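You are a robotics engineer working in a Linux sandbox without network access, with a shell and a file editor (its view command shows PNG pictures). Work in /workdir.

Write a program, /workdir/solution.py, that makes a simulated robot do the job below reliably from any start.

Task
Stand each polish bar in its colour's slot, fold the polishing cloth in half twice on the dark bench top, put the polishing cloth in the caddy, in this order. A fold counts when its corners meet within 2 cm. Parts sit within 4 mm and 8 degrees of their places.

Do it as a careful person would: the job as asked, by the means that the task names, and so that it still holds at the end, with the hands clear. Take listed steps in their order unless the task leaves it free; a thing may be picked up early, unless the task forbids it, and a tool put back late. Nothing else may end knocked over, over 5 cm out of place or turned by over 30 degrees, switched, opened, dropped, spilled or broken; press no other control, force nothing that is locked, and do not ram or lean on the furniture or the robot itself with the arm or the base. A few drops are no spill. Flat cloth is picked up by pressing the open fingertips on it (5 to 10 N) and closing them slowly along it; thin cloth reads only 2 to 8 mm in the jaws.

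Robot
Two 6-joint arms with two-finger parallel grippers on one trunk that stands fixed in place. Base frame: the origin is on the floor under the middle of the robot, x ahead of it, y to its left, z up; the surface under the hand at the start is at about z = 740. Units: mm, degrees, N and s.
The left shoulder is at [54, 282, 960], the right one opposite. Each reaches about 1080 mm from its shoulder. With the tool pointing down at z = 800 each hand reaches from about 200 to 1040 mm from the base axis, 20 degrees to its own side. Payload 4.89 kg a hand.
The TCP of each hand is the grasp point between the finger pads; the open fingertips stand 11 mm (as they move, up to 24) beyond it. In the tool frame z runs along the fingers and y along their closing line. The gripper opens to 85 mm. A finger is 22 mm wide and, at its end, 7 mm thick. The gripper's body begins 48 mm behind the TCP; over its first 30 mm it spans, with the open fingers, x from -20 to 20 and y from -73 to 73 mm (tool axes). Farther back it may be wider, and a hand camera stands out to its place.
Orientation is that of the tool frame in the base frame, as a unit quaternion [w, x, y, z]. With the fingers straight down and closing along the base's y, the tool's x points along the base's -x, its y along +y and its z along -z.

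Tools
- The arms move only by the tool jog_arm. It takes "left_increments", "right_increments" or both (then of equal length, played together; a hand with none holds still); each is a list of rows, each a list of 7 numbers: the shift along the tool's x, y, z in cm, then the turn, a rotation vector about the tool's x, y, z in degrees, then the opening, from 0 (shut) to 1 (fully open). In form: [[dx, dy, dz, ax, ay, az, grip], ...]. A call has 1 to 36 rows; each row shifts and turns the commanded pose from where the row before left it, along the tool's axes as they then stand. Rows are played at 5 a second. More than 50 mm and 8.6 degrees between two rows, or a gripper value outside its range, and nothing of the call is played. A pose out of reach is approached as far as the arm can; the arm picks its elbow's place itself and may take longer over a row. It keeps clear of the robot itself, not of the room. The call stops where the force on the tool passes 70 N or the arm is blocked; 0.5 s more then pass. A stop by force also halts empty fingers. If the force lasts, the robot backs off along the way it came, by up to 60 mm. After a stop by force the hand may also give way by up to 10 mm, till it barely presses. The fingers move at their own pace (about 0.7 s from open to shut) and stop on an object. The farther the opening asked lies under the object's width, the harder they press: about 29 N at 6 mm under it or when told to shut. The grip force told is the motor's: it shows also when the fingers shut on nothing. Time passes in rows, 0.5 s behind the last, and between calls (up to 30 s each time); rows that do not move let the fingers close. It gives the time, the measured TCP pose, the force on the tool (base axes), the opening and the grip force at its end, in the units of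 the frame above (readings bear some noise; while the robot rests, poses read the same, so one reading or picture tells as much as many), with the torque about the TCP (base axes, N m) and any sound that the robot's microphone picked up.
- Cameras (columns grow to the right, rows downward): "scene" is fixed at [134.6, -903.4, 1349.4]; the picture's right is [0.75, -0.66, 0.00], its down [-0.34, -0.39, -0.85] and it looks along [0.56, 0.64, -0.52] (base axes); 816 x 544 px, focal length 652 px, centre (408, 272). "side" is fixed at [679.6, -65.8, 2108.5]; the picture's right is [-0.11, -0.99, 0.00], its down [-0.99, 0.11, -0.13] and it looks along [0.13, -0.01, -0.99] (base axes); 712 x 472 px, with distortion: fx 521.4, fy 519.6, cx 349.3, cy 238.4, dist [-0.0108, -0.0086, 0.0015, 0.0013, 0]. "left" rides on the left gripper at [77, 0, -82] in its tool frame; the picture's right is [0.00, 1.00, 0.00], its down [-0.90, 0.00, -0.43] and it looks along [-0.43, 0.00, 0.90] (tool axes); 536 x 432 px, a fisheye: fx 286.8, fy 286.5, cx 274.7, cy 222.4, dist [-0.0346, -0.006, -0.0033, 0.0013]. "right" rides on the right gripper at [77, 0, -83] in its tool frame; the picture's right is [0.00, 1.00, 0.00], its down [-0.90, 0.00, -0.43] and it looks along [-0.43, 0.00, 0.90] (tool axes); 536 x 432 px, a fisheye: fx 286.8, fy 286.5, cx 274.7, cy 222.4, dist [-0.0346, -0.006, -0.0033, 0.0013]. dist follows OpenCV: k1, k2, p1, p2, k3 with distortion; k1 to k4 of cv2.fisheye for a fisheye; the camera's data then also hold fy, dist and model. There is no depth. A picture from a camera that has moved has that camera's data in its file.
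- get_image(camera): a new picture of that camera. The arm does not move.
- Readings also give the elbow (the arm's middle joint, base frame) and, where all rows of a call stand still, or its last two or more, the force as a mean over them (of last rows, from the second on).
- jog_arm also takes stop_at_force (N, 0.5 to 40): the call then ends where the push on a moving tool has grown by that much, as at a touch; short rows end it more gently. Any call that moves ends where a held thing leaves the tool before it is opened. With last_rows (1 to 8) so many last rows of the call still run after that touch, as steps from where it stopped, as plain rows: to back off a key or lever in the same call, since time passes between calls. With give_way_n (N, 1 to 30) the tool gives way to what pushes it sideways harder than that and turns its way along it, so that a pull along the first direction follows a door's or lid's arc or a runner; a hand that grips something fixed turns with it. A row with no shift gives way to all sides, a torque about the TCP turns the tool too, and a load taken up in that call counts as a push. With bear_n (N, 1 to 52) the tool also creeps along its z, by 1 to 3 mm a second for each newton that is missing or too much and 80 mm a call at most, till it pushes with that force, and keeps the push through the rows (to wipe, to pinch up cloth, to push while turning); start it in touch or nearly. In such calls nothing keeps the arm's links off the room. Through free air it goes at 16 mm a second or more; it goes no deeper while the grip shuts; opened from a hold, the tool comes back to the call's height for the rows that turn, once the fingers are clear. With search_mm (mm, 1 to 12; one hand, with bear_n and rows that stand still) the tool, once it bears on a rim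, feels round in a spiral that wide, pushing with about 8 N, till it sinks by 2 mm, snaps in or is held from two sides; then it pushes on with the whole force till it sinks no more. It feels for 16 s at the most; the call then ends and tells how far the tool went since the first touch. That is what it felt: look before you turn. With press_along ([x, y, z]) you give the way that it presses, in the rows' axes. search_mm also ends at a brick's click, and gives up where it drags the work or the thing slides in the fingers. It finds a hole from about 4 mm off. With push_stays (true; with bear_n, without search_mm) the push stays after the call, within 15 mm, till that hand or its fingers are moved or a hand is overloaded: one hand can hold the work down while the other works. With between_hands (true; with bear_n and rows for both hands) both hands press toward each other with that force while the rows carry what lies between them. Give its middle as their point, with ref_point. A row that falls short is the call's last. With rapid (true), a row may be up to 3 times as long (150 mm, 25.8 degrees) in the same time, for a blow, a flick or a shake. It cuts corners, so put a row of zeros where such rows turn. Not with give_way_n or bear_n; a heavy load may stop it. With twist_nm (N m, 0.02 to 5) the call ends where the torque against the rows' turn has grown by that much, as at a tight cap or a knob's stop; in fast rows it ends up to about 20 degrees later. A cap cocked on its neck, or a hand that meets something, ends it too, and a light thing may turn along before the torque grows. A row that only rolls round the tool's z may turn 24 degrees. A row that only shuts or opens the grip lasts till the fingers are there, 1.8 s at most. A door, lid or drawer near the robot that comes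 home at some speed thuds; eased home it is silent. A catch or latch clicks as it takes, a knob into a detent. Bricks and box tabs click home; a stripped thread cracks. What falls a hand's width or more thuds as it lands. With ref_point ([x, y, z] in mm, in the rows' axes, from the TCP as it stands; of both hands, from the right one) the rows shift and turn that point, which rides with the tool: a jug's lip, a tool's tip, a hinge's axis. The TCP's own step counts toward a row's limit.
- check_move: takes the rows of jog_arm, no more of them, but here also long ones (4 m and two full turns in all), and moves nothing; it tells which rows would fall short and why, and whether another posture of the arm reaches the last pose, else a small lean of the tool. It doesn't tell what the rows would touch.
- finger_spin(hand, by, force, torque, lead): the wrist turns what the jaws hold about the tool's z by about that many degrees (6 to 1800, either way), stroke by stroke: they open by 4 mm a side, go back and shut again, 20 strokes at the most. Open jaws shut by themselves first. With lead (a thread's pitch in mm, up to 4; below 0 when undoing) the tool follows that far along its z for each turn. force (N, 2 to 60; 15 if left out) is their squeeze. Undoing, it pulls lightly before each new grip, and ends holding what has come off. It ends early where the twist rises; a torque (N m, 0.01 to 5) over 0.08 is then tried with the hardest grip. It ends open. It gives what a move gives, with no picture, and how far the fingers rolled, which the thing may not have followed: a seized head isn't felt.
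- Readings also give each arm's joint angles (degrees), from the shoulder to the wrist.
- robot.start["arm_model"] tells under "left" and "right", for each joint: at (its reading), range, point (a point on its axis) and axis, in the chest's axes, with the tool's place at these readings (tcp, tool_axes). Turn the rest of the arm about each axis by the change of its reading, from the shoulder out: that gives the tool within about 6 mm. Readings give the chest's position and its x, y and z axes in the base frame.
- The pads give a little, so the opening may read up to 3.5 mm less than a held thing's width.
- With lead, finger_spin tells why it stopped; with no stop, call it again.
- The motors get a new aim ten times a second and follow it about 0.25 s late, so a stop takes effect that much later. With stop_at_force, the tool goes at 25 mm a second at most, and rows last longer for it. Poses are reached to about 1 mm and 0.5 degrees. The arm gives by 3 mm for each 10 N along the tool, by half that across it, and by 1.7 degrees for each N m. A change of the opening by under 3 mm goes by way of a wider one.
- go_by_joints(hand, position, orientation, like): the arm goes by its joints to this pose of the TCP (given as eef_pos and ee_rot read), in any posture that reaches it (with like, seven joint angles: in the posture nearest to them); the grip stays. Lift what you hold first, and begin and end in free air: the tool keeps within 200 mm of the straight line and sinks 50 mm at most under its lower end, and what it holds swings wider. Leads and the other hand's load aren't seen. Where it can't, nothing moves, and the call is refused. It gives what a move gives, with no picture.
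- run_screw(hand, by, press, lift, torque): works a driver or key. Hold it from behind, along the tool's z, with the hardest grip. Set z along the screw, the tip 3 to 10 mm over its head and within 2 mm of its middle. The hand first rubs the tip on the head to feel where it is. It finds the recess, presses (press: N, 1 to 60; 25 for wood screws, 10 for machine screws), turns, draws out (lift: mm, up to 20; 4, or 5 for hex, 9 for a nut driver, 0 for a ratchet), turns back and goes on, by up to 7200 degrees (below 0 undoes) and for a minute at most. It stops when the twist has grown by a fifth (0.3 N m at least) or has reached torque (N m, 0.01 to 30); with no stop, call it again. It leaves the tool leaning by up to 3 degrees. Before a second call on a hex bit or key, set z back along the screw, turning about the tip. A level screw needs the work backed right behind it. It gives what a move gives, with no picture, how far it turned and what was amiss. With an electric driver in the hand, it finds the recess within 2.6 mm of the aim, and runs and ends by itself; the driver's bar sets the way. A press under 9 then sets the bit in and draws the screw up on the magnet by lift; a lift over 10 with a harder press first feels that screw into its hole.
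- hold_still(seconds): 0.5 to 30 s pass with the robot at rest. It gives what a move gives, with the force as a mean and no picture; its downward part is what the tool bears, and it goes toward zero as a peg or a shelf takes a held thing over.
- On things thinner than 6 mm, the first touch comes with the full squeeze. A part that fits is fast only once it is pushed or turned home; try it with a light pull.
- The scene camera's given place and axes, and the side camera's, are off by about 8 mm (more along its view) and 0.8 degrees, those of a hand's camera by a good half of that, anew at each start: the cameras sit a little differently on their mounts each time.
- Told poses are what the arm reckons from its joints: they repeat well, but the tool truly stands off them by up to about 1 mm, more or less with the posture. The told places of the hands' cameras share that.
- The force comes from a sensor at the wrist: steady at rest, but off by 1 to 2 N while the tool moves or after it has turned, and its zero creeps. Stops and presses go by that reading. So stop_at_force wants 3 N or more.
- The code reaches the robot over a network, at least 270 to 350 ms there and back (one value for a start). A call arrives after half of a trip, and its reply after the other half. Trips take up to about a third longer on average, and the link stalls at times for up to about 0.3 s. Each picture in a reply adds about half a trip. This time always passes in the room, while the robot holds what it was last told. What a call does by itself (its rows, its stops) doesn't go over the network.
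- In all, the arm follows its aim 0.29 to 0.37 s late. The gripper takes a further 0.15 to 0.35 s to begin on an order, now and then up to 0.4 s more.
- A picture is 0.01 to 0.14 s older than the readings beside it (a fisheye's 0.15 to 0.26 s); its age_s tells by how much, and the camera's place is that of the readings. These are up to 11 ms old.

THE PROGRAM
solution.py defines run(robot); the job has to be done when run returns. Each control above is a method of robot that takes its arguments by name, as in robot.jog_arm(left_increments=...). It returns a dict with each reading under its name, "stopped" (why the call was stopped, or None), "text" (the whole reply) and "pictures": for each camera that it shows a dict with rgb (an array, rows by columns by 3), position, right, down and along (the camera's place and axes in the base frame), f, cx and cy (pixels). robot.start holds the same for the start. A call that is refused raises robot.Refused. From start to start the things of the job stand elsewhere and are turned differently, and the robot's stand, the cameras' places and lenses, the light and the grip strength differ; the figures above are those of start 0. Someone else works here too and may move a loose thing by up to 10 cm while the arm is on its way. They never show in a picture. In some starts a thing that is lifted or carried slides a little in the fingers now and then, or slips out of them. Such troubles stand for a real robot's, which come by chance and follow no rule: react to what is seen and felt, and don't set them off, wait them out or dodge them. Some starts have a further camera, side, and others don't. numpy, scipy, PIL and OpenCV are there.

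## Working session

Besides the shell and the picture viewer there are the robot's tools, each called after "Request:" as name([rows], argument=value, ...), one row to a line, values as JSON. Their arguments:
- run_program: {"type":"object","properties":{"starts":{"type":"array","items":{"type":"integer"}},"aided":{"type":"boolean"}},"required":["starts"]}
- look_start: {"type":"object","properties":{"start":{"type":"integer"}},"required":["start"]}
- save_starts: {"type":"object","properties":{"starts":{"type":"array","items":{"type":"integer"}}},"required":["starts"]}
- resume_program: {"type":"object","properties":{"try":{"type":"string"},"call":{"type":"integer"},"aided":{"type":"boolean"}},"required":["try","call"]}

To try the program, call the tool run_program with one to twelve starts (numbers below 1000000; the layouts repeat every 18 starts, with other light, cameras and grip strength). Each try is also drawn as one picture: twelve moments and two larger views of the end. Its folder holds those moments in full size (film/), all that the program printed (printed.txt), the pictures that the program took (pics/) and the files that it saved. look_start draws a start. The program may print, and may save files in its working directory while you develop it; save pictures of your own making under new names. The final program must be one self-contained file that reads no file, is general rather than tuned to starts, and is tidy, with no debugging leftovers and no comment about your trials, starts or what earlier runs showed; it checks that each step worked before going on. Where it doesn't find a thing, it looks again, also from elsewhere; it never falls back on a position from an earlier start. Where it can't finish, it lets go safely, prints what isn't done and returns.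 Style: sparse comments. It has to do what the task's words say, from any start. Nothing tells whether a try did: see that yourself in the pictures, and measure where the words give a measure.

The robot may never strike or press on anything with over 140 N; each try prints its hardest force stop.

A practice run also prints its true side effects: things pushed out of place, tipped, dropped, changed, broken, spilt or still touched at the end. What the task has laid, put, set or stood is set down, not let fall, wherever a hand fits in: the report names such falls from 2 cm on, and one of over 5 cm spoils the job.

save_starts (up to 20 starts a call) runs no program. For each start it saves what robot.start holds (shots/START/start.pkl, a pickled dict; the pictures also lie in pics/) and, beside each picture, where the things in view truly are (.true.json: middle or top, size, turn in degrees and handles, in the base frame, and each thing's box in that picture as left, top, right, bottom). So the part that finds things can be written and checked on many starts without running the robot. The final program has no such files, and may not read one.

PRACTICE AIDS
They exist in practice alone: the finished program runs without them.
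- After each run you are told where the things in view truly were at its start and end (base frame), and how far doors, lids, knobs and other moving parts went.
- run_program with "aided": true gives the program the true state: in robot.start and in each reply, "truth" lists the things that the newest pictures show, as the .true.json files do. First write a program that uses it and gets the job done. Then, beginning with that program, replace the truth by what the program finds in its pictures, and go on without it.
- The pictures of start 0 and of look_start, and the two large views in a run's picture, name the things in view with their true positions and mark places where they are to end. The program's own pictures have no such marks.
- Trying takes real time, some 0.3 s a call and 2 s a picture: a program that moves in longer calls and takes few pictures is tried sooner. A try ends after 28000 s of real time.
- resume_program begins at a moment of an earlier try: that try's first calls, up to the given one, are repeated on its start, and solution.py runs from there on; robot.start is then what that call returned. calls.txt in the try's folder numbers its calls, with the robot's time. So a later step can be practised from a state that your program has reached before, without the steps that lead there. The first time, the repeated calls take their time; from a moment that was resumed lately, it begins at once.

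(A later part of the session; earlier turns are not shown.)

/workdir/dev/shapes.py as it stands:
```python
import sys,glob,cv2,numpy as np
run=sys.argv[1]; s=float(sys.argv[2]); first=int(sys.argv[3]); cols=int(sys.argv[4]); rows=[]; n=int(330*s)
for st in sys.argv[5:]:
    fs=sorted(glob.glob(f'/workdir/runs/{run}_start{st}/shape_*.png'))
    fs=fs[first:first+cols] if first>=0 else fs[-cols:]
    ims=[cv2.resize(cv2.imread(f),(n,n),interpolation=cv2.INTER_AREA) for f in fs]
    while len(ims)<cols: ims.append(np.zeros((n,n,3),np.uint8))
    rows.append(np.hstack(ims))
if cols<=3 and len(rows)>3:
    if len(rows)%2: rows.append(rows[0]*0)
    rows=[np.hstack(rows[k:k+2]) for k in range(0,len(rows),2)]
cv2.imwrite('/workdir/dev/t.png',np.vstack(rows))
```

Request:
run_program(starts=[0,1,2,3,4,5,6,7,8,9,10,11], aided=true)

```text
start 0: the program ran to its end; ended at 473 s after 233 calls; force stops 0; side effects: none; picture: runs/012_start0/film.png
truly, at the start (base frame, mm): black polish bar middle [759.0, -62.0, 777.0], turned 61.0 degrees; brown polish bar middle [698.0, -32.0, 777.0], turned 78.0 degrees; white polish bar middle [662.0, -262.0, 777.0], turned -132.0 degrees; green polish bar middle [814.0, 388.0, 778.0], turned 83.0 degrees; blue polish bar middle [822.0, -116.0, 777.0], turned 146.0 degrees; red polish bar middle [780.0, 7.0, 777.0], turned -92.0 degrees; polishing cloth middle [879.0, 285.0, 761.0], its own corners [[825.0, 374.0, 741.0], [832.0, 270.0, 743.0], [834.0, 236.0, 750.0], [983.0, 351.0, 741.0]], 25% lying open; dark bench top top [945.0, -40.0, 740.0], turned -90.0 degrees; caddy top [821.0, -370.0, 748.0], turned -90.0 degrees; caddy middle [844.0, -370.0, 758.0], turned -90.0 degrees; leaflet middle [1120.0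, -308.0, 873.0], turned -88.0 degrees
truly, at the end (base frame, mm): black polish bar middle [951.0, -282.0, 785.0], turned 90.0 degrees; brown polish bar middle [952.0, -317.0, 785.0], turned 90.0 degrees; white polish bar middle [952.0, -352.0, 785.0], turned -90.0 degrees; green polish bar middle [951.0, -386.0, 785.0], turned 90.0 degrees; blue polish bar middle [951.0, -422.0, 785.0], turned 90.0 degrees; red polish bar middle [951.0, -457.0, 785.0], turned -90.0 degrees; polishing cloth middle [754.0, 167.0, 753.0], its own corners [[724.0, 134.0, 741.0], [765.0, -19.0, 741.0], [802.0, 144.0, 750.0], [747.0, 328.0, 741.0]], 36% lying open; dark bench top top [945.0, -40.0, 740.0], turned -90.0 degrees; caddy top [818.0, -369.0, 748.0], turned -90.0 degrees

start 1: the program ran to its end; ended at 388 s after 189 calls; force stops 0; side effects: none; picture: runs/012_start1/film.png
truly, at the start (base frame, mm): black polish bar middle [759.0, -210.0, 777.0], turned -84.0 degrees; brown polish bar middle [816.0, -107.0, 777.0], turned -88.0 degrees; white polish bar middle [642.0, -305.0, 777.0], turned -85.0 degrees; green polish bar middle [715.0, -13.0, 777.0], turned 87.0 degrees; blue polish bar middle [703.0, -211.0, 777.0], turned -86.0 degrees; red polish bar middle [662.0, 36.0, 777.0], turned -18.0 degrees; polishing cloth middle [922.0, 259.0, 758.0], its own corners [[871.0, 360.0, 741.0], [904.0, 277.0, 741.0], [869.0, 205.0, 751.0], [1028.0, 322.0, 741.0]], 27% lying open; dark bench top top [945.0, -90.0, 740.0], turned -90.0 degrees; caddy top [821.0, -420.0, 748.0], turned -90.0 degrees; caddy middle [844.0, -420.0, 758.0], turned -90.0 degrees
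truly, at the end (base frame, mm): black polish bar middle [954.0, -333.0, 785.0], turned -90.0 degrees; brown polish bar middle [954.0, -368.0, 785.0], turned -90.0 degrees; white polish bar middle [954.0, -403.0, 785.0], turned -90.0 degrees; green polish bar middle [953.0, -438.0, 785.0], turned 90.0 degrees; blue polish bar middle [953.0, -473.0, 785.0], turned -90.0 degrees; red polish bar middle [953.0, -507.0, 785.0], turned -89.0 degrees; polishing cloth middle [800.0, 54.0, 742.0], its own corners [[651.0, -107.0, 750.0], [935.0, -116.0, 753.0], [951.0, 201.0, 753.0], [670.0, 217.0, 741.0]], 99% lying open; dark bench top top [945.0, -90.0, 740.0], turned -90.0 degrees; caddy top [821.0, -420.0, 748.0], turned -90.0 degrees; caddy middle [844.0, -420.0, 758.0], turned -90.0 degrees

start 2: the program ran to its end; ended at 491 s after 225 calls; force stops 0; side effects: none; picture: runs/012_start2/film.png
truly, at the start (base frame, mm): black polish bar middle [759.0, -253.0, 777.0], turned 78.0 degrees; brown polish bar middle [643.0, 48.0, 777.0], turned 37.0 degrees; white polish bar middle [622.0, -176.0, 777.0], turned -17.0 degrees; green polish bar middle [900.0, 105.0, 777.0], turned -142.0 degrees; blue polish bar middle [884.0, -220.0, 777.0], turned -122.0 degrees; red polish bar middle [735.0, 208.0, 777.0], turned 155.0 degrees; polishing cloth middle [950.0, 287.0, 758.0], its own corners [[882.0, 363.0, 741.0], [934.0, 297.0, 741.0], [903.0, 248.0, 741.0], [1057.0, 346.0, 741.0]], 26% lying open; dark bench top top [945.0, -90.0, 740.0], turned -90.0 degrees; caddy top [821.0, -420.0, 748.0], turned -90.0 degrees
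truly, at the end (base frame, mm): black polish bar middle [953.0, -333.0, 785.0], turned 90.0 degrees; brown polish bar middle [953.0, -369.0, 785.0], turned -90.0 degrees; white polish bar middle [952.0, -403.0, 785.0], turned -89.0 degrees; green polish bar middle [953.0, -438.0, 785.0], turned -90.0 degrees; blue polish bar middle [952.0, -472.0, 785.0], turned -90.0 degrees; red polish bar middle [953.0, -508.0, 785.0], turned 90.0 degrees; polishing cloth middle [836.0, 26.0, 748.0], its own corners [[772.0, -97.0, 752.0], [904.0, -89.0, 766.0], [936.0, 173.0, 773.0], [703.0, 158.0, 741.0]], 62% lying open; dark bench top top [945.0, -90.0, 740.0], turned -90.0 degrees; caddy top [819.0, -420.0, 748.0], turned -90.0 degrees; caddy middle [842.0, -420.0, 758.0], turned -90.0 degrees

start 3: the program ran to its end; ended at 545 s after 234 calls; force stops 0; side effects: none; picture: runs/012_start3/film.png
truly, at the start (base frame, mm): black polish bar middle [669.0, -501.0, 777.0], turned 117.0 degrees; brown polish bar middle [846.0, 87.0, 777.0], turned -4.0 degrees; white polish bar middle [716.0, -254.0, 777.0], turned -52.0 degrees; green polish bar middle [793.0, 12.0, 777.0], turned -62.0 degrees; blue polish bar middle [636.0, -131.0, 777.0], turned 30.0 degrees; red polish bar middle [658.0, -67.0, 777.0], turned 143.0 degrees; polishing cloth middle [856.0, 296.0, 760.0], its own corners [[757.0, 335.0, 744.0], [830.0, 291.0, 742.0], [818.0, 233.0, 741.0], [909.0, 385.0, 741.0]], 23% lying open; dark bench top top [945.0, -90.0, 740.0], turned -90.0 degrees; caddy top [821.0, -420.0, 748.0], turned -90.0 degrees; caddy middle [844.0, -420.0, 758.0], turned -90.0 degrees
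truly, at the end (base frame, mm): black polish bar middle [953.0, -333.0, 785.0], turned 90.0 degrees; brown polish bar middle [954.0, -368.0, 785.0], turned -90.0 degrees; white polish bar middle [954.0, -404.0, 785.0], turned -90.0 degrees; green polish bar middle [953.0, -439.0, 785.0], turned -90.0 degrees; blue polish bar middle [953.0, -473.0, 785.0], turned 90.0 degrees; red polish bar middle [954.0, -508.0, 785.0], turned 90.0 degrees; polishing cloth middle [747.0, 172.0, 747.0], its own corners [[767.0, 335.0, 755.0], [770.0, 346.0, 757.0], [807.0, 65.0, 741.0], [778.0, 59.0, 743.0]], 46% lying open; dark bench top top [945.0, -90.0, 740.0], turned -90.0 degrees; caddy top [821.0, -420.0, 748.0], turned -90.0 degrees

start 4: the program ran to its end; ended at 479 s after 224 calls; force stops 0; side effects: none; picture: runs/012_start4/film.png
truly, at the start (base frame, mm): black polish bar middle [909.0, -139.0, 777.0], turned -152.0 degrees; brown polish bar middle [709.0, -123.0, 777.0], turned -124.0 degrees; white polish bar middle [678.0, -184.0, 777.0], turned -103.0 degrees; green polish bar middle [737.0, 212.0, 777.0], turned -75.0 degrees; blue polish bar middle [745.0, -200.0, 777.0], turned 95.0 degrees; red polish bar middle [872.0, -31.0, 777.0], turned 158.0 degrees; polishing cloth middle [965.0, 299.0, 762.0], its own corners [[866.0, 330.0, 754.0], [924.0, 282.0, 743.0], [950.0, 212.0, 741.0], [1035.0, 391.0, 741.0]], 25% lying open; dark bench top top [945.0, -40.0, 740.0], turned -90.0 degrees; caddy top [821.0, -370.0, 748.0], turned -90.0 degrees; caddy middle [844.0, -370.0, 758.0], turned -90.0 degrees
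truly, at the end (base frame, mm): black polish bar middle [951.0, -283.0, 785.0], turned -90.0 degrees; brown polish bar middle [951.0, -318.0, 785.0], turned -90.0 degrees; white polish bar middle [951.0, -354.0, 785.0], turned -90.0 degrees; green polish bar middle [952.0, -388.0, 785.0], turned -90.0 degrees; blue polish bar middle [952.0, -423.0, 785.0], turned 91.0 degrees; red polish bar middle [950.0, -458.0, 785.0], turned 90.0 degrees; polishing cloth middle [745.0, 196.0, 750.0], its own corners [[849.0, 288.0, 763.0], [777.0, 185.0, 741.0], [781.0, 27.0, 748.0], [744.0, 90.0, 741.0]], 35% lying open; dark bench top top [945.0, -40.0, 740.0], turned -90.0 degrees; caddy top [818.0, -370.0, 748.0], turned -90.0 degrees

start 5: the program did not end by itself; ended at 288 s after 146 calls; force stops 0; side effects: kit cloth is still touched; picture: runs/012_start5/film.png
truly, at the start (base frame, mm): black polish bar middle [883.0, -148.0, 777.0], turned -102.0 degrees; brown polish bar middle [898.0, 139.0, 777.0], turned -57.0 degrees; white polish bar middle [674.0, -477.0, 777.0], turned 108.0 degrees; green polish bar middle [681.0, 137.0, 777.0], turned 131.0 degrees; blue polish bar middle [860.0, 80.0, 777.0], turned 168.0 degrees; red polish bar middle [673.0, 15.0, 777.0], turned 43.0 degrees; polishing cloth middle [945.0, 347.0, 759.0], its own corners [[850.0, 388.0, 745.0], [921.0, 354.0, 741.0], [929.0, 275.0, 755.0], [1031.0, 448.0, 741.0]], 27% lying open; dark bench top top [945.0, 10.0, 740.0], turned -90.0 degrees; caddy top [821.0, -320.0, 748.0], turned -90.0 degrees; caddy middle [844.0, -320.0, 758.0], turned -90.0 degrees
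truly, at the end (base frame, mm): black polish bar middle [955.0, -234.0, 785.0], turned -90.0 degrees; brown polish bar middle [953.0, -268.0, 785.0], turned -89.0 degrees; white polish bar middle [954.0, -303.0, 785.0], turned 90.0 degrees; green polish bar middle [953.0, -339.0, 785.0], turned 90.0 degrees; blue polish bar middle [953.0, -373.0, 785.0], turned 90.0 degrees; red polish bar middle [954.0, -407.0, 785.0], turned 88.0 degrees; polishing cloth middle [739.0, 193.0, 758.0], its own corners [[744.0, 341.0, 768.0], [743.0, 166.0, 742.0], [739.0, 56.0, 745.0], [781.0, 66.0, 741.0]], 26% lying open; dark bench top top [945.0, 10.0, 740.0], turned -90.0 degrees; caddy top [821.0, -320.0, 748.0], turned -90.0 degrees; caddy middle [844.0, -320.0, 758.0], turned -90.0 degrees

start 6: the program ran to its end; ended at 439 s after 209 calls; force stops 0; side effects: none; picture: runs/012_start6/film.png
truly, at the start (base frame, mm): black polish bar middle [647.0, 57.0, 777.0], turned -72.0 degrees; brown polish bar middle [751.0, 462.0, 777.0], turned -60.0 degrees; white polish bar middle [664.0, -357.0, 777.0], turned -77.0 degrees; green polish bar middle [723.0, 288.0, 777.0], turned -10.0 degrees; blue polish bar middle [670.0, -481.0, 777.0], turned 145.0 degrees; red polish bar middle [764.0, 228.0, 777.0], turned 154.0 degrees; polishing cloth middle [930.0, 305.0, 757.0], its own corners [[833.0, 346.0, 748.0], [905.0, 303.0, 741.0], [915.0, 239.0, 744.0], [1001.0, 399.0, 741.0]], 26% lying open; dark bench top top [945.0, 10.0, 740.0], turned -90.0 degrees; caddy top [821.0, -320.0, 748.0], turned -90.0 degrees
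truly, at the end (base frame, mm): black polish bar middle [953.0, -233.0, 785.0], turned -90.0 degrees; brown polish bar middle [952.0, -267.0, 785.0], turned -92.0 degrees; white polish bar middle [952.0, -302.0, 785.0], turned -90.0 degrees; green polish bar middle [951.0, -338.0, 785.0], turned -90.0 degrees; blue polish bar middle [953.0, -373.0, 785.0], turned 90.0 degrees; red polish bar middle [952.0, -407.0, 785.0], turned 90.0 degrees; polishing cloth middle [737.0, 116.0, 749.0], its own corners [[714.0, 23.0, 741.0], [709.0, -69.0, 768.0], [875.0, 80.0, 742.0], [757.0, 332.0, 741.0]], 57% lying open; dark bench top top [945.0, 10.0, 740.0], turned -90.0 degrees; caddy top [819.0, -320.0, 748.0], turned -90.0 degrees; caddy middle [842.0, -320.0, 758.0], turned -90.0 degrees

start 7: the program ran to its end; ended at 469 s after 223 calls; force stops 1, the hardest at 70 N; side effects: none; picture: runs/012_start7/film.png
truly, at the start (base frame, mm): black polish bar middle [754.0, -264.0, 777.0], turned 171.0 degrees; brown polish bar middle [850.0, 307.0, 777.0], turned -156.0 degrees; white polish bar middle [702.0, -498.0, 777.0], turned -124.0 degrees; green polish bar middle [906.0, 99.0, 777.0], turned -115.0 degrees; blue polish bar middle [729.0, -134.0, 777.0], turned -2.0 degrees; red polish bar middle [720.0, -49.0, 777.0], turned -101.0 degrees; polishing cloth middle [991.0, 208.0, 760.0], its own corners [[898.0, 263.0, 742.0], [956.0, 196.0, 741.0], [940.0, 159.0, 741.0], [1078.0, 273.0, 741.0]], 22% lying open; dark bench top top [995.0, -90.0, 740.0], turned -90.0 degrees; caddy top [871.0, -420.0, 748.0], turned -90.0 degrees; caddy middle [894.0, -420.0, 758.0], turned -90.0 degrees
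truly, at the end (base frame, mm): black polish bar middle [1002.0, -332.0, 785.0], turned 90.0 degrees; brown polish bar middle [1003.0, -369.0, 785.0], turned 90.0 degrees; white polish bar middle [1002.0, -403.0, 785.0], turned -90.0 degrees; green polish bar middle [1002.0, -438.0, 785.0], turned -91.0 degrees; blue polish bar middle [1003.0, -474.0, 785.0], turned -90.0 degrees; red polish bar middle [1003.0, -507.0, 785.0], turned -90.0 degrees; polishing cloth middle [867.0, 28.0, 749.0], its own corners [[1016.0, 144.0, 747.0], [956.0, -83.0, 758.0], [779.0, -128.0, 741.0], [737.0, 143.0, 741.0]], 60% lying open; dark bench top top [995.0, -90.0, 740.0], turned -90.0 degrees; caddy top [870.0, -420.0, 748.0], turned -90.0 degrees; caddy middle [893.0, -420.0, 758.0], turned -90.0 degrees

start 8: the program ran to its end; ended at 427 s after 204 calls; force stops 0; side effects: none; picture: runs/012_start8/film.png
truly, at the start (base frame, mm): black polish bar middle [815.0, -532.0, 777.0], turned 118.0 degrees; brown polish bar middle [903.0, -13.0, 777.0], turned -81.0 degrees; white polish bar middle [681.0, -385.0, 777.0], turned -18.0 degrees; green polish bar middle [707.0, 307.0, 777.0], turned 105.0 degrees; blue polish bar middle [661.0, -570.0, 777.0], turned 34.0 degrees; red polish bar middle [801.0, 410.0, 777.0], turned 70.0 degrees; polishing cloth middle [886.0, 261.0, 757.0], its own corners [[797.0, 323.0, 741.0], [864.0, 269.0, 746.0], [877.0, 194.0, 765.0], [935.0, 363.0, 741.0]], 26% lying open; dark bench top top [945.0, -90.0, 740.0], turned -90.0 degrees; caddy top [808.0, -212.0, 748.0], turned 90.0 degrees; caddy middle [785.0, -212.0, 758.0], turned 90.0 degrees
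truly, at the end (base frame, mm): black polish bar middle [675.0, -298.0, 785.0], turned 90.0 degrees; brown polish bar middle [675.0, -263.0, 785.0], turned -91.0 degrees; white polish bar middle [675.0, -229.0, 785.0], turned -90.0 degrees; green polish bar middle [676.0, -194.0, 785.0], turned 90.0 degrees; blue polish bar middle [675.0, -159.0, 785.0], turned 91.0 degrees; red polish bar middle [676.0, -124.0, 785.0], turned 90.0 degrees; polishing cloth middle [826.0, 134.0, 750.0], its own corners [[761.0, 25.0, 748.0], [918.0, 1.0, 741.0], [942.0, 239.0, 777.0], [720.0, 271.0, 744.0]], 54% lying open; dark bench top top [945.0, -90.0, 740.0], turned -90.0 degrees; caddy top [808.0, -212.0, 748.0], turned 90.0 degrees; caddy middle [785.0, -212.0, 758.0], turned 90.0 degrees

start 9: the program ran to its end; ended at 648 s after 311 calls; force stops 0; side effects: kit green on the floor; picture: runs/012_start9/film.png
truly, at the start (base frame, mm): black polish bar middle [694.0, -463.0, 777.0], turned -24.0 degrees; brown polish bar middle [769.0, 132.0, 777.0], turned -3.0 degrees; white polish bar middle [707.0, -226.0, 777.0], turned 125.0 degrees; green polish bar middle [715.0, 49.0, 777.0], turned 51.0 degrees; blue polish bar middle [739.0, -56.0, 777.0], turned 41.0 degrees; red polish bar middle [901.0, 136.0, 777.0], turned 160.0 degrees; polishing cloth middle [938.0, 340.0, 758.0], its own corners [[880.0, 432.0, 744.0], [918.0, 357.0, 743.0], [890.0, 187.0, 742.0], [1064.0, 374.0, 741.0]], 33% lying open; dark bench top top [995.0, -40.0, 740.0], turned -90.0 degrees; caddy top [871.0, -370.0, 748.0], turned -90.0 degrees; caddy middle [894.0, -370.0, 758.0], turned -90.0 degrees
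truly, at the end (base frame, mm): black polish bar middle [1004.0, -284.0, 785.0], turned -91.0 degrees; brown polish bar middle [1003.0, -318.0, 785.0], turned -92.0 degrees; white polish bar middle [1003.0, -353.0, 785.0], turned 89.0 degrees; green polish bar middle [152.0, 391.0, 18.0], turned -125.0 degrees; blue polish bar middle [1002.0, -424.0, 785.0], turned 90.0 degrees; red polish bar middle [1003.0, -458.0, 785.0], turned 90.0 degrees; polishing cloth middle [877.0, 47.0, 746.0], its own corners [[776.0, -90.0, 742.0], [774.0, 173.0, 741.0], [913.0, 161.0, 763.0], [986.0, -82.0, 759.0]], 63% lying open; dark bench top top [995.0, -40.0, 740.0], turned -90.0 degrees; caddy top [870.0, -370.0, 748.0], turned -90.0 degrees; caddy middle [893.0, -370.0, 758.0], turned -90.0 degrees

start 10: the program ran to its end; ended at 512 s after 238 calls; force stops 0; side effects: none; picture: runs/012_start10/film.png
truly, at the start (base frame, mm): black polish bar middle [709.0, -257.0, 777.0], turned -121.0 degrees; brown polish bar middle [748.0, 45.0, 777.0], turned 138.0 degrees; white polish bar middle [838.0, -158.0, 777.0], turned 82.0 degrees; green polish bar middle [850.0, 181.0, 777.0], turned 6.0 degrees; blue polish bar middle [769.0, -42.0, 777.0], turned -13.0 degrees; red polish bar middle [732.0, 143.0, 777.0], turned 20.0 degrees; polishing cloth middle [933.0, 305.0, 758.0], its own corners [[863.0, 377.0, 742.0], [916.0, 321.0, 742.0], [892.0, 249.0, 741.0], [1014.0, 394.0, 741.0]], 25% lying open; dark bench top top [995.0, -40.0, 740.0], turned -90.0 degrees; caddy top [871.0, -370.0, 748.0], turned -90.0 degrees; caddy middle [894.0, -370.0, 758.0], turned -90.0 degrees
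truly, at the end (base frame, mm): black polish bar middle [1002.0, -283.0, 785.0], turned -90.0 degrees; brown polish bar middle [1002.0, -318.0, 785.0], turned 90.0 degrees; white polish bar middle [1001.0, -353.0, 785.0], turned 91.0 degrees; green polish bar middle [1002.0, -388.0, 785.0], turned -90.0 degrees; blue polish bar middle [1002.0, -424.0, 785.0], turned -90.0 degrees; red polish bar middle [1002.0, -458.0, 785.0], turned -90.0 degrees; polishing cloth middle [876.0, 48.0, 746.0], its own corners [[1032.0, 179.0, 749.0], [746.0, 212.0, 758.0], [805.0, -100.0, 741.0], [1002.0, -98.0, 751.0]], 77% lying open; dark bench top top [995.0, -40.0, 740.0], turned -90.0 degrees; caddy top [869.0, -370.0, 748.0], turned -90.0 degrees; caddy middle [892.0, -370.0, 758.0], turned -90.0 degrees

start 11: the program ran to its end; ended at 376 s after 183 calls; force stops 0; side effects: none; picture: runs/012_start11/film.png
truly, at the start (base frame, mm): black polish bar middle [777.0, 3.0, 777.0], turned 90.0 degrees; brown polish bar middle [888.0, 93.0, 777.0], turned -28.0 degrees; white polish bar middle [697.0, -498.0, 777.0], turned -152.0 degrees; green polish bar middle [740.0, 115.0, 777.0], turned 122.0 degrees; blue polish bar middle [698.0, -2.0, 777.0], turned 75.0 degrees; red polish bar middle [789.0, 185.0, 777.0], turned 47.0 degrees; polishing cloth middle [944.0, 346.0, 759.0], its own corners [[850.0, 393.0, 745.0], [925.0, 344.0, 741.0], [915.0, 269.0, 749.0], [1027.0, 449.0, 741.0]], 26% lying open; dark bench top top [945.0, 10.0, 740.0], turned -90.0 degrees; caddy top [821.0, -320.0, 748.0], turned -90.0 degrees
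truly, at the end (base frame, mm): black polish bar middle [948.0, -235.0, 785.0], turned 88.0 degrees; brown polish bar middle [947.0, -270.0, 785.0], turned -92.0 degrees; white polish bar middle [947.0, -305.0, 785.0], turned -92.0 degrees; green polish bar middle [944.0, -340.0, 785.0], turned 88.0 degrees; blue polish bar middle [944.0, -374.0, 785.0], turned 90.0 degrees; red polish bar middle [942.0, -409.0, 785.0], turned 90.0 degrees; polishing cloth middle [812.0, 52.0, 742.0], its own corners [[675.0, -117.0, 741.0], [959.0, -106.0, 752.0], [950.0, 219.0, 747.0], [663.0, 214.0, 741.0]], 98% lying open; dark bench top top [945.0, 10.0, 740.0], turned -90.0 degrees; caddy top [813.0, -316.0, 748.0], turned -92.0 degrees; caddy middle [836.0, -317.0, 758.0], turned -92.0 degrees
```

```bash
cd /workdir; for s in 0 6 1 7 2 8 3 9 4 10 5 11; do echo "== $s"; grep -E "PINCH|PERK|stretched|END|Trace|Error" runs/012_start$s/log.txt | sed 's/   # //; s/corner //; s/in tool //; s/PINCH //' | cut -c1-130; done; tail -3 runs/012_start5/log.txt | cut -c1-200; cat runs/012_start5/printed.txt; tail -2 runs/012_start5/calls.txt
```

```text
== 0
b18 0 off 1.47 z0 1.00 swerve 0.00 lean 0 [-6.0, 24.4, 46.8] w 0.00
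b18 3 off 4.40 z0 1.00 swerve 0.00 lean 10 [-7.5, 20.0, 54.3] w 1.20
b18 2 off 4.96 z0 11.00 swerve -40.00 lean -35 [-23.2, -16.6, 45.6] w 0.00
b18 3 off 6.35 z0 1.00 swerve 0.00 lean 16 [8.5, 29.4, 49.7] w 1.60
b18 1 off 2.70 z0 1.00 swerve -40.00 lean 0 [12.7, 13.9, 49.6] w 0.00
b18 1 off 3.33 z0 1.00 swerve -40.00 lean 0 [13.2, 12.4, 49.0] w 0.00
END 233 False
== 6
b18 3 off 2.44 z0 1.00 swerve 0.00 lean 16 [8.3, 0.0, 25.4] w 1.90
b18 2 off 2.22 z0 1.00 swerve 0.00 lean 0 [0.0, 18.9, 47.3] w 0.00
b18 1 off 2.01 z0 21.00 swerve 0.00 lean 0 [-0.4, -0.4, 19.2] w 1.10
b18 2 off 1.40 z0 2.00 swerve 0.00 lean 0 [-0.4, 21.3, 48.1] w 0.00
b18 1 off 1.64 z0 13.00 swerve 0.00 lean 0 [0.3, -0.1, 9.3] w 1.50
b18 2 off 1.87 z0 2.00 swerve 0.00 lean 0 [-0.2, 20.0, 49.0] w 0.00
b18 1 off 1.92 z0 24.00 swerve 0.00 lean 0 [-0.6, -0.6, -2.5] w 1.90
b18 2 off 2.10 z0 1.00 swerve 0.00 lean 0 [-0.9, 22.6, 47.6] w 0.00
b18 1 off 0.52 z0 27.00 swerve 0.00 lean 0 [-0.5, 0.2, -1.5] w 1.90
END 209 False
== 1
b26 3 off 3.23 z0 1.00 swerve 0.00 lean 22 [9.1, 0.2, 23.8] w 1.70
b26 2 off 3.19 z0 1.00 swerve 0.00 lean 0 [-2.1, 25.6, 49.6] w 0.00
b26 1 off 0.88 z0 9.00 swerve 0.00 lean 0 [-1.2, 0.8, 6.7] w 1.70
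b26 2 off 2.21 z0 1.00 swerve 0.00 lean 0 [-0.1, 0.4, 24.8] w 1.70
b26 1 off 1.20 z0 11.00 swerve 0.00 lean 0 [-2.0, 0.4, 7.7] w 1.70
stretched 303.22
b26 2 off 4.98 z0 12.00 swerve 0.00 lean 0 [-7.3, 0.6, 13.0] w 2.00
b26 1 off 1.54 z0 11.00 swerve 0.00 lean 10 [0.8, 0.4, 10.1] w 1.70
stretched 290.90
END 189 True
== 7
b26 2 off 3.83 z0 1.00 swerve -40.00 lean 16 [29.4, 15.2, 11.9] w 3.20
b26 1 off 2.30 z0 2.00 swerve -40.00 lean 0 [7.2, 9.2, 22.0] w 0.00
b26 0 off 2.73 z0 3.00 swerve 0.00 lean 0 [-4.2, 22.9, 39.0] w 1.50
b26 3 off 1.58 z0 27.00 swerve 0.00 lean 0 [12.8, -1.3, 9.7] w 2.40
b26 2 off 2.00 z0 36.00 swerve 0.00 lean 10 [-6.7, 1.3, 2.1] w 5.20
stretched 223.65
b26 0 off 1.11 z0 8.00 swerve 0.00 lean 0 [-0.0, -1.4, 11.3] w 2.00
b26 1 off 12.88 z0 13.00 swerve 0.00 lean 0 [9.0, 1.3, 18.7] w 2.00
stretched 231.25
END 223 False
== 2
b36 3 off 2.27 z0 1.00 swerve 0.00 lean 35 [8.5, 0.1, 25.9] w 2.40
b36 2 off 1.62 z0 1.00 swerve 0.00 lean 0 [0.1, -0.1, 22.6] w 2.10
b36 1 off 1.77 z0 4.00 swerve 0.00 lean 0 [-4.5, -1.1, 13.8] w 3.50
stretched 288.32
b36 3 off 0.56 z0 1.00 swerve 0.00 lean 0 [0.2, -0.2, 23.3] w 2.40
b36 0 off 1.16 z0 2.00 swerve 0.00 lean 0 [-1.7, 0.2, 19.8] w 1.80
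stretched 255.41
b36 2 off 7.56 z0 2.00 swerve 0.00 lean 0 [-9.4, 29.9, 37.4] w 2.10
b36 1 off 2.30 z0 1.00 swerve 0.00 lean 0 [8.0, -0.6, 21.6] w 2.40
stretched 212.28
b36 2 off 1.71 z0 10.00 swerve 0.00 lean 0 [1.8, 0.0, 2.6] w 1.80
b36 1 off 1.08 z0 14.00 swerve 0.00 lean 10 [5.0, -0.7, 11.1] w 3.10
stretched 245.69
END 225 False
== 8
b36 3 off 2.79 z0 1.00 swerve 0.00 lean 0 [-2.7, 0.5, 23.2] w 1.90
b36 2 off 1.50 z0 1.00 swerve 0.00 lean 0 [-0.8, 0.4, 24.2] w 1.50
b36 1 off 1.81 z0 13.00 swerve 0.00 lean 0 [3.6, 0.6, 4.8] w 2.30
stretched 283.95
b36 2 off 5.21 z0 10.00 swerve 0.00 lean 0 [2.7, 0.3, 12.7] w 2.30
b36 1 off 1.01 z0 19.00 swerve 0.00 lean 16 [3.6, 0.6, 5.5] w 2.30
stretched 267.15
b36 3 off 3.64 z0 1.00 swerve 0.00 lean 0 [1.1, 0.3, 22.4] w 1.90
b36 0 off 1.34 z0 2.00 swerve 0.00 lean 0 [-5.7, 0.1, 15.0] w 1.50
stretched 257.16
b36 2 off 6.37 z0 5.00 swerve 0.00 lean 0 [12.7, 0.6, 9.0] w 1.90
b36 1 off 3.33 z0 1.00 swerve 0.00 lean 0 [3.2, 0.0, 24.5] w 2.30
stretched 238.73
END 204 False
== 3
tent 2 off 1.85 z0 1.00 swerve 0.00 lean 0 [38.9, 1.0, 21.4] w 3.60
tent 2 off 9.16 z0 4.00 swerve 0.00 lean 0 [-25.9, -12.2, 47.7] w 1.50
tent 1 off 2.70 z0 1.00 swerve 0.00 lean 0 [-18.7, -2.9, 42.2] w 5.10
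stretched 295.55
tent 0 off 3.05 z0 30.00 swerve -40.00 lean 28 [13.3, 0.2, -8.6] w 2.90
tent 2 off 68.32 z0 1.00 swerve 0.00 lean 0 [-39.1, -15.3, 49.3] w 2.90
tent 1 off 2.26 z0 14.00 swerve 0.00 lean 0 [6.9, -0.2, 12.9] w 2.10
END 234 False
== 9
tent 2 off 1.54 z0 2.00 swerve 0.00 lean 0 [24.9, -0.7, 3.4] w 2.40
tent 2 off 7.62 z0 9.00 swerve 0.00 lean 0 [-21.6, -0.0, 19.3] w 2.40
tent 3 off 1.42 z0 1.00 swerve 0.00 lean 0 [17.6, 0.3, 24.0] w 2.40
stretched 227.98
tent 1 off 25.74 z0 4.00 swerve 0.00 lean 0 [-0.8, 19.6, 32.9] w 2.40
tent 0 off 2.24 z0 1.00 swerve 0.00 lean 0 [17.5, 1.0, 30.2] w 2.40
stretched 210.05
tent 2 off 7.11 z0 1.00 swerve 0.00 lean 0 [-17.0, 2.7, 31.3] w 2.80
tent 3 off 6.81 z0 1.00 swerve 0.00 lean 0 [12.0, -1.3, 33.9] w 3.20
stretched 239.53
tent 2 off 4.93 z0 8.00 swerve 20.00 lean -35 [-6.5, -0.6, -9.3] w 4.10
tent 3 off 1.91 z0 1.00 swerve 40.00 lean 28 [-3.1, -2.2, 25.6] w 4.30
stretched 215.59
END 311 False
== 4
perk 0 off 2.47 z0 14.00 swerve 0.00 lean 0 [-6.7, 0.0, 12.8] w 2.90
PERK [7.0, -7.0, 0.0] [9.0, 3.0, 14.0]
perk 1 off 19.79 z0 1.00 swerve 0.00 lean 0 [-17.6, 18.2, 48.7] w 0.40
perk 2 off 1.60 z0 1.00 swerve 0.00 lean 0 [-1.0, 0.0, 19.2] w 1.50
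PERK [-3.0, -3.0, 0.0]
perk 1 off 11.17 z0 1.00 swerve 0.00 lean 0 [-14.2, 25.4, 36.7] w 0.00
perk 2 off 2.23 z0 8.00 swerve 0.00 lean 0 [-15.9, 0.2, 18.0] w 1.50
PERK [9.0, 0.0, 8.0]
perk 1 off 2.91 z0 6.00 swerve 0.00 lean 0 [0.3, 1.1, 26.1] w 3.30
perk 2 off 2.05 z0 5.00 swerve 0.00 lean 0 [-5.9, -17.6, 37.5] w 0.00
PERK [-3.0, 1.0, 0.0]
perk 1 off 12.19 z0 1.00 swerve 0.00 lean 0 [-12.8, 20.9, 41.9] w 0.00
perk 2 off 2.03 z0 11.00 swerve 0.00 lean 0 [-2.3, 0.1, 9.0] w 2.00
END 224 False
== 10
PERK [3.0, 2.0, 0.0]
perk 3 off 3.21 z0 1.00 swerve 0.00 lean 16 [8.0, 0.1, 23.8] w 2.40
perk 1 off 1.97 z0 28.00 swerve 20.00 lean 0 [-8.0, 0.5, -11.8] w 2.00
PERK [-1.0, 4.0, 22.0]
perk 1 off 3.92 z0 9.00 swerve 0.00 lean 0 [13.4, -0.4, 7.0] w 1.60
perk 2 off 1.73 z0 -1.00 swerve 0.00 lean 0 [3.6, -26.2, 37.4] w 0.00
perk 1 off 3.09 z0 13.00 swerve 0.00 lean 0 [-1.6, 0.2, 6.6] w 1.60
perk 2 off 5.28 z0 13.00 swerve 0.00 lean 0 [-7.9, -0.9, 19.8] w 2.80
stretched 266.94
PERK [3.0, 2.0, 24.0]
perk 0 off 2.37 z0 1.00 swerve 0.00 lean 0 [22.6, -4.0, 5.9] w 2.00
perk 3 off 2.28 z0 18.00 swerve 0.00 lean 0 [5.8, -0.2, 10.9] w 2.00
stretched 283.12
END 238 False
== 5
sym 0 off 5.83 z0 5.00 swerve 0.00 lean 0 [11.7, 1.5, 23.7] w 4.10
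== 11
sym 3 off 4.30 z0 1.00 swerve 0.00 lean 22 [10.3, 1.4, 24.4] w 2.50
sym 2 off 2.88 z0 1.00 swerve 0.00 lean 0 [3.1, 0.3, 24.7] w 1.50
sym 1 off 1.04 z0 11.00 swerve 0.00 lean 0 [1.3, 0.3, 4.4] w 1.50
stretched 297.38
sym 2 off 5.61 z0 6.00 swerve 0.00 lean 0 [2.8, 0.6, 17.2] w 2.50
sym 1 off 3.29 z0 12.00 swerve 0.00 lean 10 [-19.6, -10.0, 31.1] w 0.00
END 183 True
[145] t=286/504 l n=9 p=[758.0,342.3,766.9] F=[-1.0,-12.2,12.7] w=4.1 gf=37.6  
[145] t=286/504 r n=9 p=[763.2,66.0,768.2] F=[0.8,9.8,13.7] w=6.1 gf=30.3  
[146] t=288/590 l n=3 p=[756.5,343.2,788.9] F=[-1.5,-9.4,-1.4] w=3.7 gf=37.9  
145 286.0 s jog_arm
146 288.2 s jog_arm
```

```bash
cd /workdir && python3 dev/shapes.py 012 0.75 1 5 1 7 2 4 10 11
```

```text
(no output)
```

View /workdir/dev/t.png

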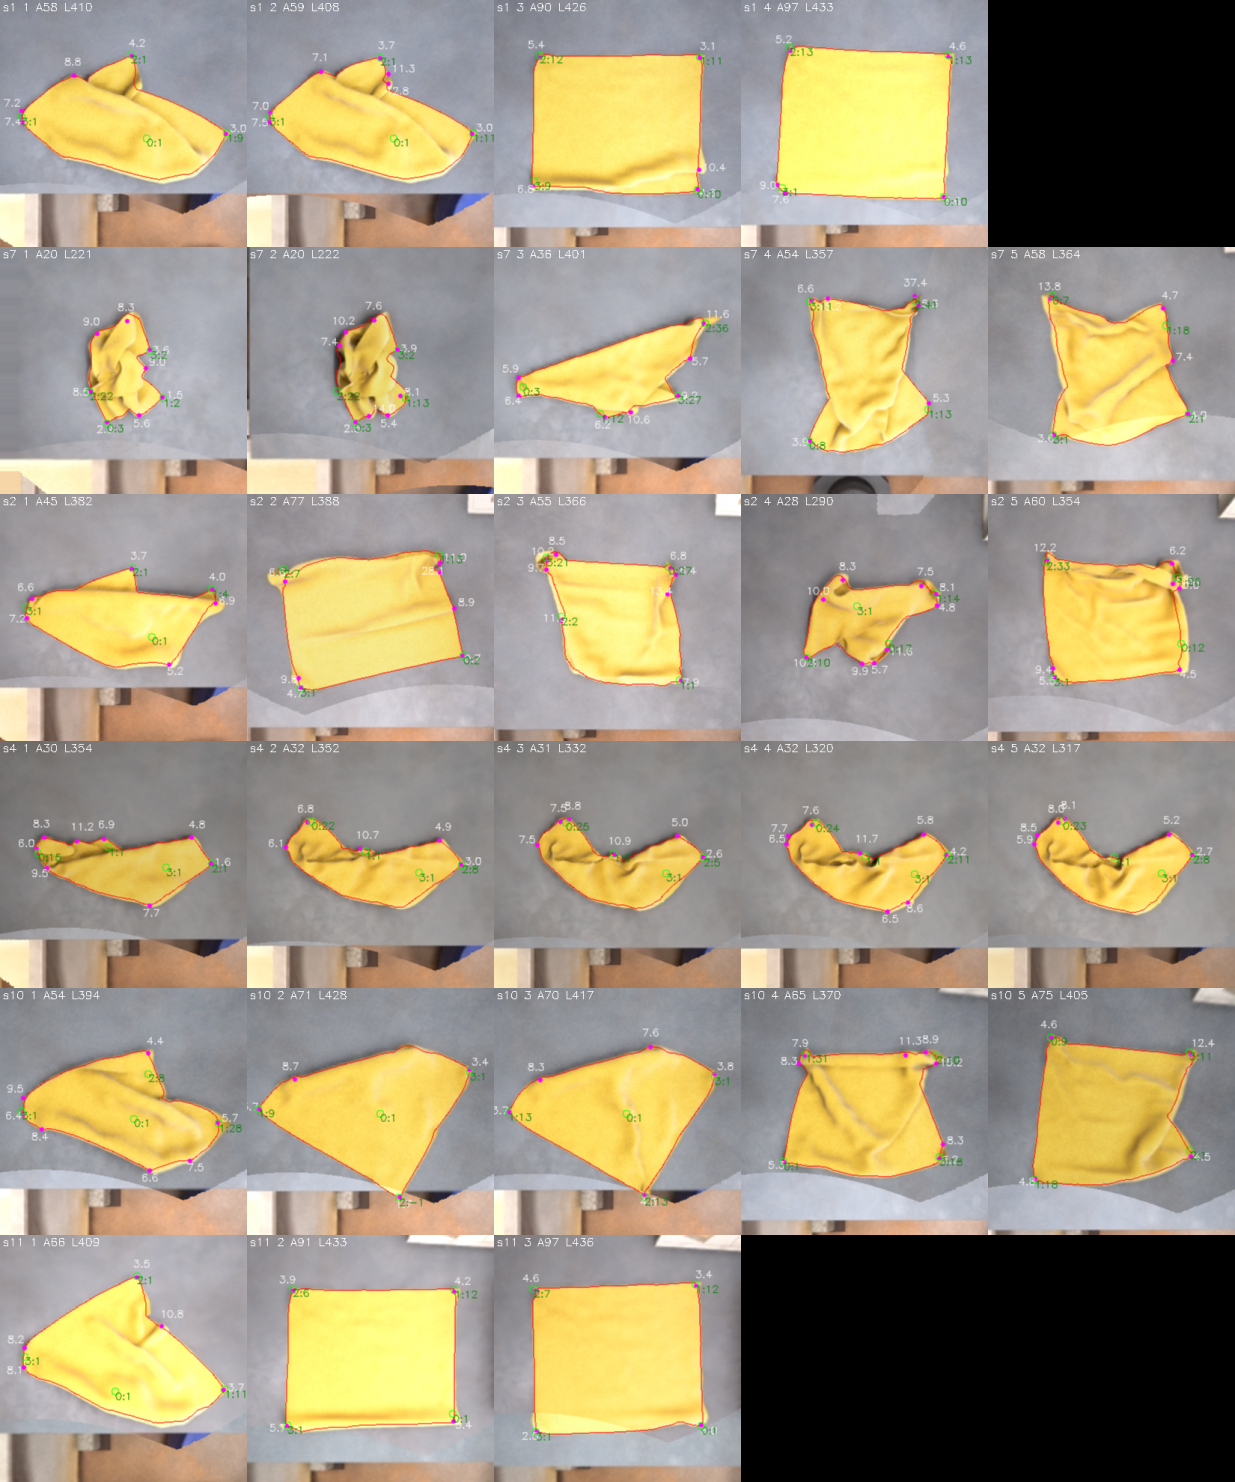

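```bash
cd /workdir && for d in runs/012_*; do echo $d $(stat -c %y $d/solution.py | cut -c12-19) $(stat -c %y $d/log.txt | cut -c12-19) $(grep -c short $d/log.txt) $(grep short $d/log.txt | awk '{printf "%s/%s ", $3,$4}'); done; sed -n '/===== green/,/===== blue/p' runs/012_start9/log.txt | cut -c1-200 | head -32; grep -B4 -A3 "passed\|70 N\|blocked" runs/012_start7/log.txt | cut -c1-220; grep -n "stopped" runs/012_start7/log.txt | grep -v "changed by" | cut -c1-250
```

```text
runs/012_start0 08:20:30 08:35:36 10 -0.21/-3 27.91/13.24 14.27/13.80 28.49/13.62 13.16/13.59 26.55/11.87 13.99/13.62 28.21/14.14 14.33/14.26 13.52/12.85
runs/012_start1 08:20:30 08:34:06 6 -1.53/-3 9.89/9.22 13.25/13.28 9.52/9.65 13.86/13.99 13.12/13.95
runs/012_start10 08:21:03 08:39:10 8 0.07/-3 28.87/13.14 13.51/13.08 12.52/12.49 14.16/13.43 27.12/11.79 13.15/13.72 13.70/13.27
runs/012_start11 08:21:00 08:33:17 9 -0.44/-3 12.98/13.06 27.75/13.68 14.39/14.22 12.52/12.75 27.47/12.20 12.97/13.90 28.53/13.06 12.79/13.12
runs/012_start2 08:21:01 08:39:47 9 0.90/-3 27.74/13.27 13.14/13.27 11.37/12.30 27.77/12.50 12.21/12.64 13.53/13.46 27.77/12.60 13.92/13.95
runs/012_start3 08:20:30 08:40:40 6 0.48/-3 13.55/12.87 13.27/12.70 14.09/13.62 12.47/13.00 13.32/13.35
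runs/012_start4 08:21:03 08:39:01 8 0.69/-3 12.45/12.98 12.73/13.16 27.84/13.47 11.92/12.05 27.40/13.33 13.94/13.57 13.40/13.44
runs/012_start5 08:20:29 08:30:35 7 25.99/-3 0.92/-3 12.68/13.41 12.43/12.86 13.38/13.41 13.08/13.70 12.56/12.89
runs/012_start6 08:21:01 08:34:20 9 26.01/-3 0.58/-3 27.81/12.74 13.72/13.14 12.59/12.09 13.86/13.53 25.86/11.19 14.09/13.92 14.58/14.01
runs/012_start7 08:20:59 08:38:00 7 0.63/-3 28.17/13.79 14.74/14.26 13.58/13.75 12.52/13.39 13.57/13.74 14.31/13.98
runs/012_start8 08:20:31 08:37:08 6 0.21/-3 8.06/8.63 12.76/12.21 12.19/12.64 14.22/13.87 9.59/10.04
runs/012_start9 08:20:31 08:45:30 6 -0.10/-3 12.33/12.50 13.14/13.11 -0.49/-3 27.69/12.86 12.84/12.71
   # ===== green
[85] t=150/233 r n=15 p=[711.0,51.7,882.4] F=[1.7,0.0,0.3] w=70.0 gf=0.0  
[86] look right [([[880,432,744],[918,357,743],[890,187,742],[1064,374,741]],0.33,796.0)]
   # refit green[714.2, 49.1, 777.5] yaw140.1 q1.00 E[-0.8, 0.1, 0.5],-0.9,tilt0 green[714.2, 48.9, 777.5] yaw140.2 q0.96 E[-0.8, -0.1, 0.5],-0.8,tilt0
[87] t=152/236 r n=3 p=[712.3,51.2,849.1] F=[1.1,-0.3,0.0] w=42.0 gf=0.1  
[88] t=154/238 r n=6 p=[711.6,51.7,822.1] F=[0.1,-0.6,0.5] w=42.0 gf=0.0 {'stop_at_force': 8} 
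[89] t=156/241 r n=1 p=[711.7,51.6,822.3] F=[-0.2,-0.5,0.2] w=26.0 gf=23.8  
[90] t=158/243 r n=4 p=[710.5,50.9,881.6] F=[0.0,-0.3,-1.3] w=26.0 gf=23.5  
[91] t=160/246 r n=20 p=[774.0,-48.4,936.4] F=[-0.5,0.6,0.8] w=0.0 gf=19.3  stopped in row 8 (right hand): the held thing left the tool; the comma
[92] look right [([[880,432,744],[918,357,743],[890,187,742],[1064,374,741]],0.33,796.0)]
   # in slot green[1002.2, -387.8, 785.5] yaw-0.2 q0.00 E[850.2, -778.8, 767.5],34.8,tilt90
[93] t=163/251 r n=7 p=[687.4,-44.8,959.6] F=[-1.4,1.1,-0.1] w=84.8 gf=0.0  
[94] look right [([[880,432,744],[918,357,743],[890,187,742],[1064,374,741]],0.33,796.0)]
[95] t=166/256 r n=10 p=[728.1,-125.9,959.5] F=[-4.8,1.5,-0.1] w=84.8 gf=0.0  
[96] look right [([[880,432,744],[918,357,743],[890,187,742],[1064,374,741]],0.33,796.0)]
[97] t=170/260 l n=10 p=[719.3,469.5,1049.3] F=[0.1,-0.1,-0.5] w=85.3 gf=0.1  
[97] t=170/260 r n=10 p=[719.8,-149.8,1050.3] F=[-1.9,1.0,-0.3] w=84.8 gf=0.1  
[98] look left [([[880,432,744],[918,357,743],[890,187,742],[1064,374,741]],0.33,796.0)]
[99] look right [([[880,432,744],[918,357,743],[890,187,742],[1064,374,741]],0.33,796.0)]
[100] t=173/266 l n=10 p=[719.6,171.1,1049.5] F=[-0.4,-0.1,-0.5] w=85.3 gf=0.1  
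[100] t=173/266 r n=10 p=[720.2,-450.1,1049.4] F=[-1.8,0.8,-0.4] w=84.8 gf=0.0  
[101] look left [([[880,432,744],[918,357,743],[890,187,742],[1064,374,741]],0.33,796.0)]
[102] look right [([[880,432,744],[918,357,743],[890,187,742],[1064,374,741]],0.33,796.0)]
[103] t=178/272 l n=12 p=[800.8,230.1,930.5] F=[-1.8,-3.0,-0.6] w=85.3 gf=0.0  
[103] t=178/272 r n=12 p=[800.5,-389.4,929.7] F=[-5.5,1.5,0.0] w=84.8 gf=0.1  
[104] look left [([[880,432,744],[918,357,743],[890,187,742],[1064,374,741]],0.33,796.0)]
[105] look right [([[880,432,744],[918,357,743],[890,187,742],[1064,374,741]],0.33,796.0)]
[106] t=184/281 l n=21 p=[800.0,330.2,930.7] F=[1.7,1.8,-0.2] w=85.3 gf=0.0  
[106] t=184/281 r n=21 p=[800.3,-290.2,930.1] F=[1.8,-1.0,0.0] w=84.8 gf=0.1  
[107] look left [([[880,432,744],[918,357,743],[890,187,742],[1064,374,741]],0.33,796.0)]
[108] look right [([[880,432,744],[918,357,743],[890,187,742],[1064,374,741]],0.33,796.0)]
[109] t=189/289 l n=16 p=[759.5,299.1,900.6] F=[-0.7,-0.9,-0.3] w=85.3 gf=0.0  
[190] look left [([[788,325,741],[734,171,752],[909,-9,790],[762,43,781]],0.38,790.0)]
   # PINCH b26 corner 3 off 1.58 z0 27.00 swerve 0.00 lean 0 in tool [12.8, -1.3, 9.7] w 2.40
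[191] look right [([[788,324,741],[734,171,752],[909,-9,790],[762,43,781]],0.38,790.0)]
   # PINCH b26 corner 2 off 2.00 z0 36.00 swerve 0.00 lean 10 in tool [-6.7, 1.3, 2.1] w 5.20
[192] t=379/797 l n=23 p=[740.5,65.0,1053.0] F=[3.6,1.5,-5.8] w=2.4 gf=24.6  stopped in row 13 (right hand): the force on the tool passed its limit
[192] t=379/797 r n=23 p=[826.5,-22.9,1038.7] F=[0.7,0.2,-3.0] w=2.4 gf=25.3  stopped in row 13 (right hand): the force on the tool passed its limit
[193] t=387/821 l n=35 p=[719.2,129.6,1084.0] F=[0.6,-0.6,-0.5] w=2.4 gf=25.3 {'stop_at_force': 4} 
[193] t=387/821 r n=35 p=[765.0,-73.4,1079.4] F=[0.9,0.2,0.2] w=2.4 gf=25.1 {'stop_at_force': 4} 
[194] t=390/829 l n=34 p=[716.3,144.2,1090.7] F=[0.7,-1.9,0.1] w=2.4 gf=25.1 {'stop_at_force': 4} stopped in row 10 (right hand): the force on the tool changed by as mu
241:[159] t=300/610 l n=3 p=[771.2,213.7,774.0] F=[1.5,1.0,-3.8] w=0.0 gf=18.6  stopped in row 3 (left hand): the held thing left the tool; the comman
296:[192] t=379/797 l n=23 p=[740.5,65.0,1053.0] F=[3.6,1.5,-5.8] w=2.4 gf=24.6  stopped in row 13 (right hand): the force on the tool passed its limit
297:[192] t=379/797 r n=23 p=[826.5,-22.9,1038.7] F=[0.7,0.2,-3.0] w=2.4 gf=25.3  stopped in row 13 (right hand): the force on the tool passed its limit
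```

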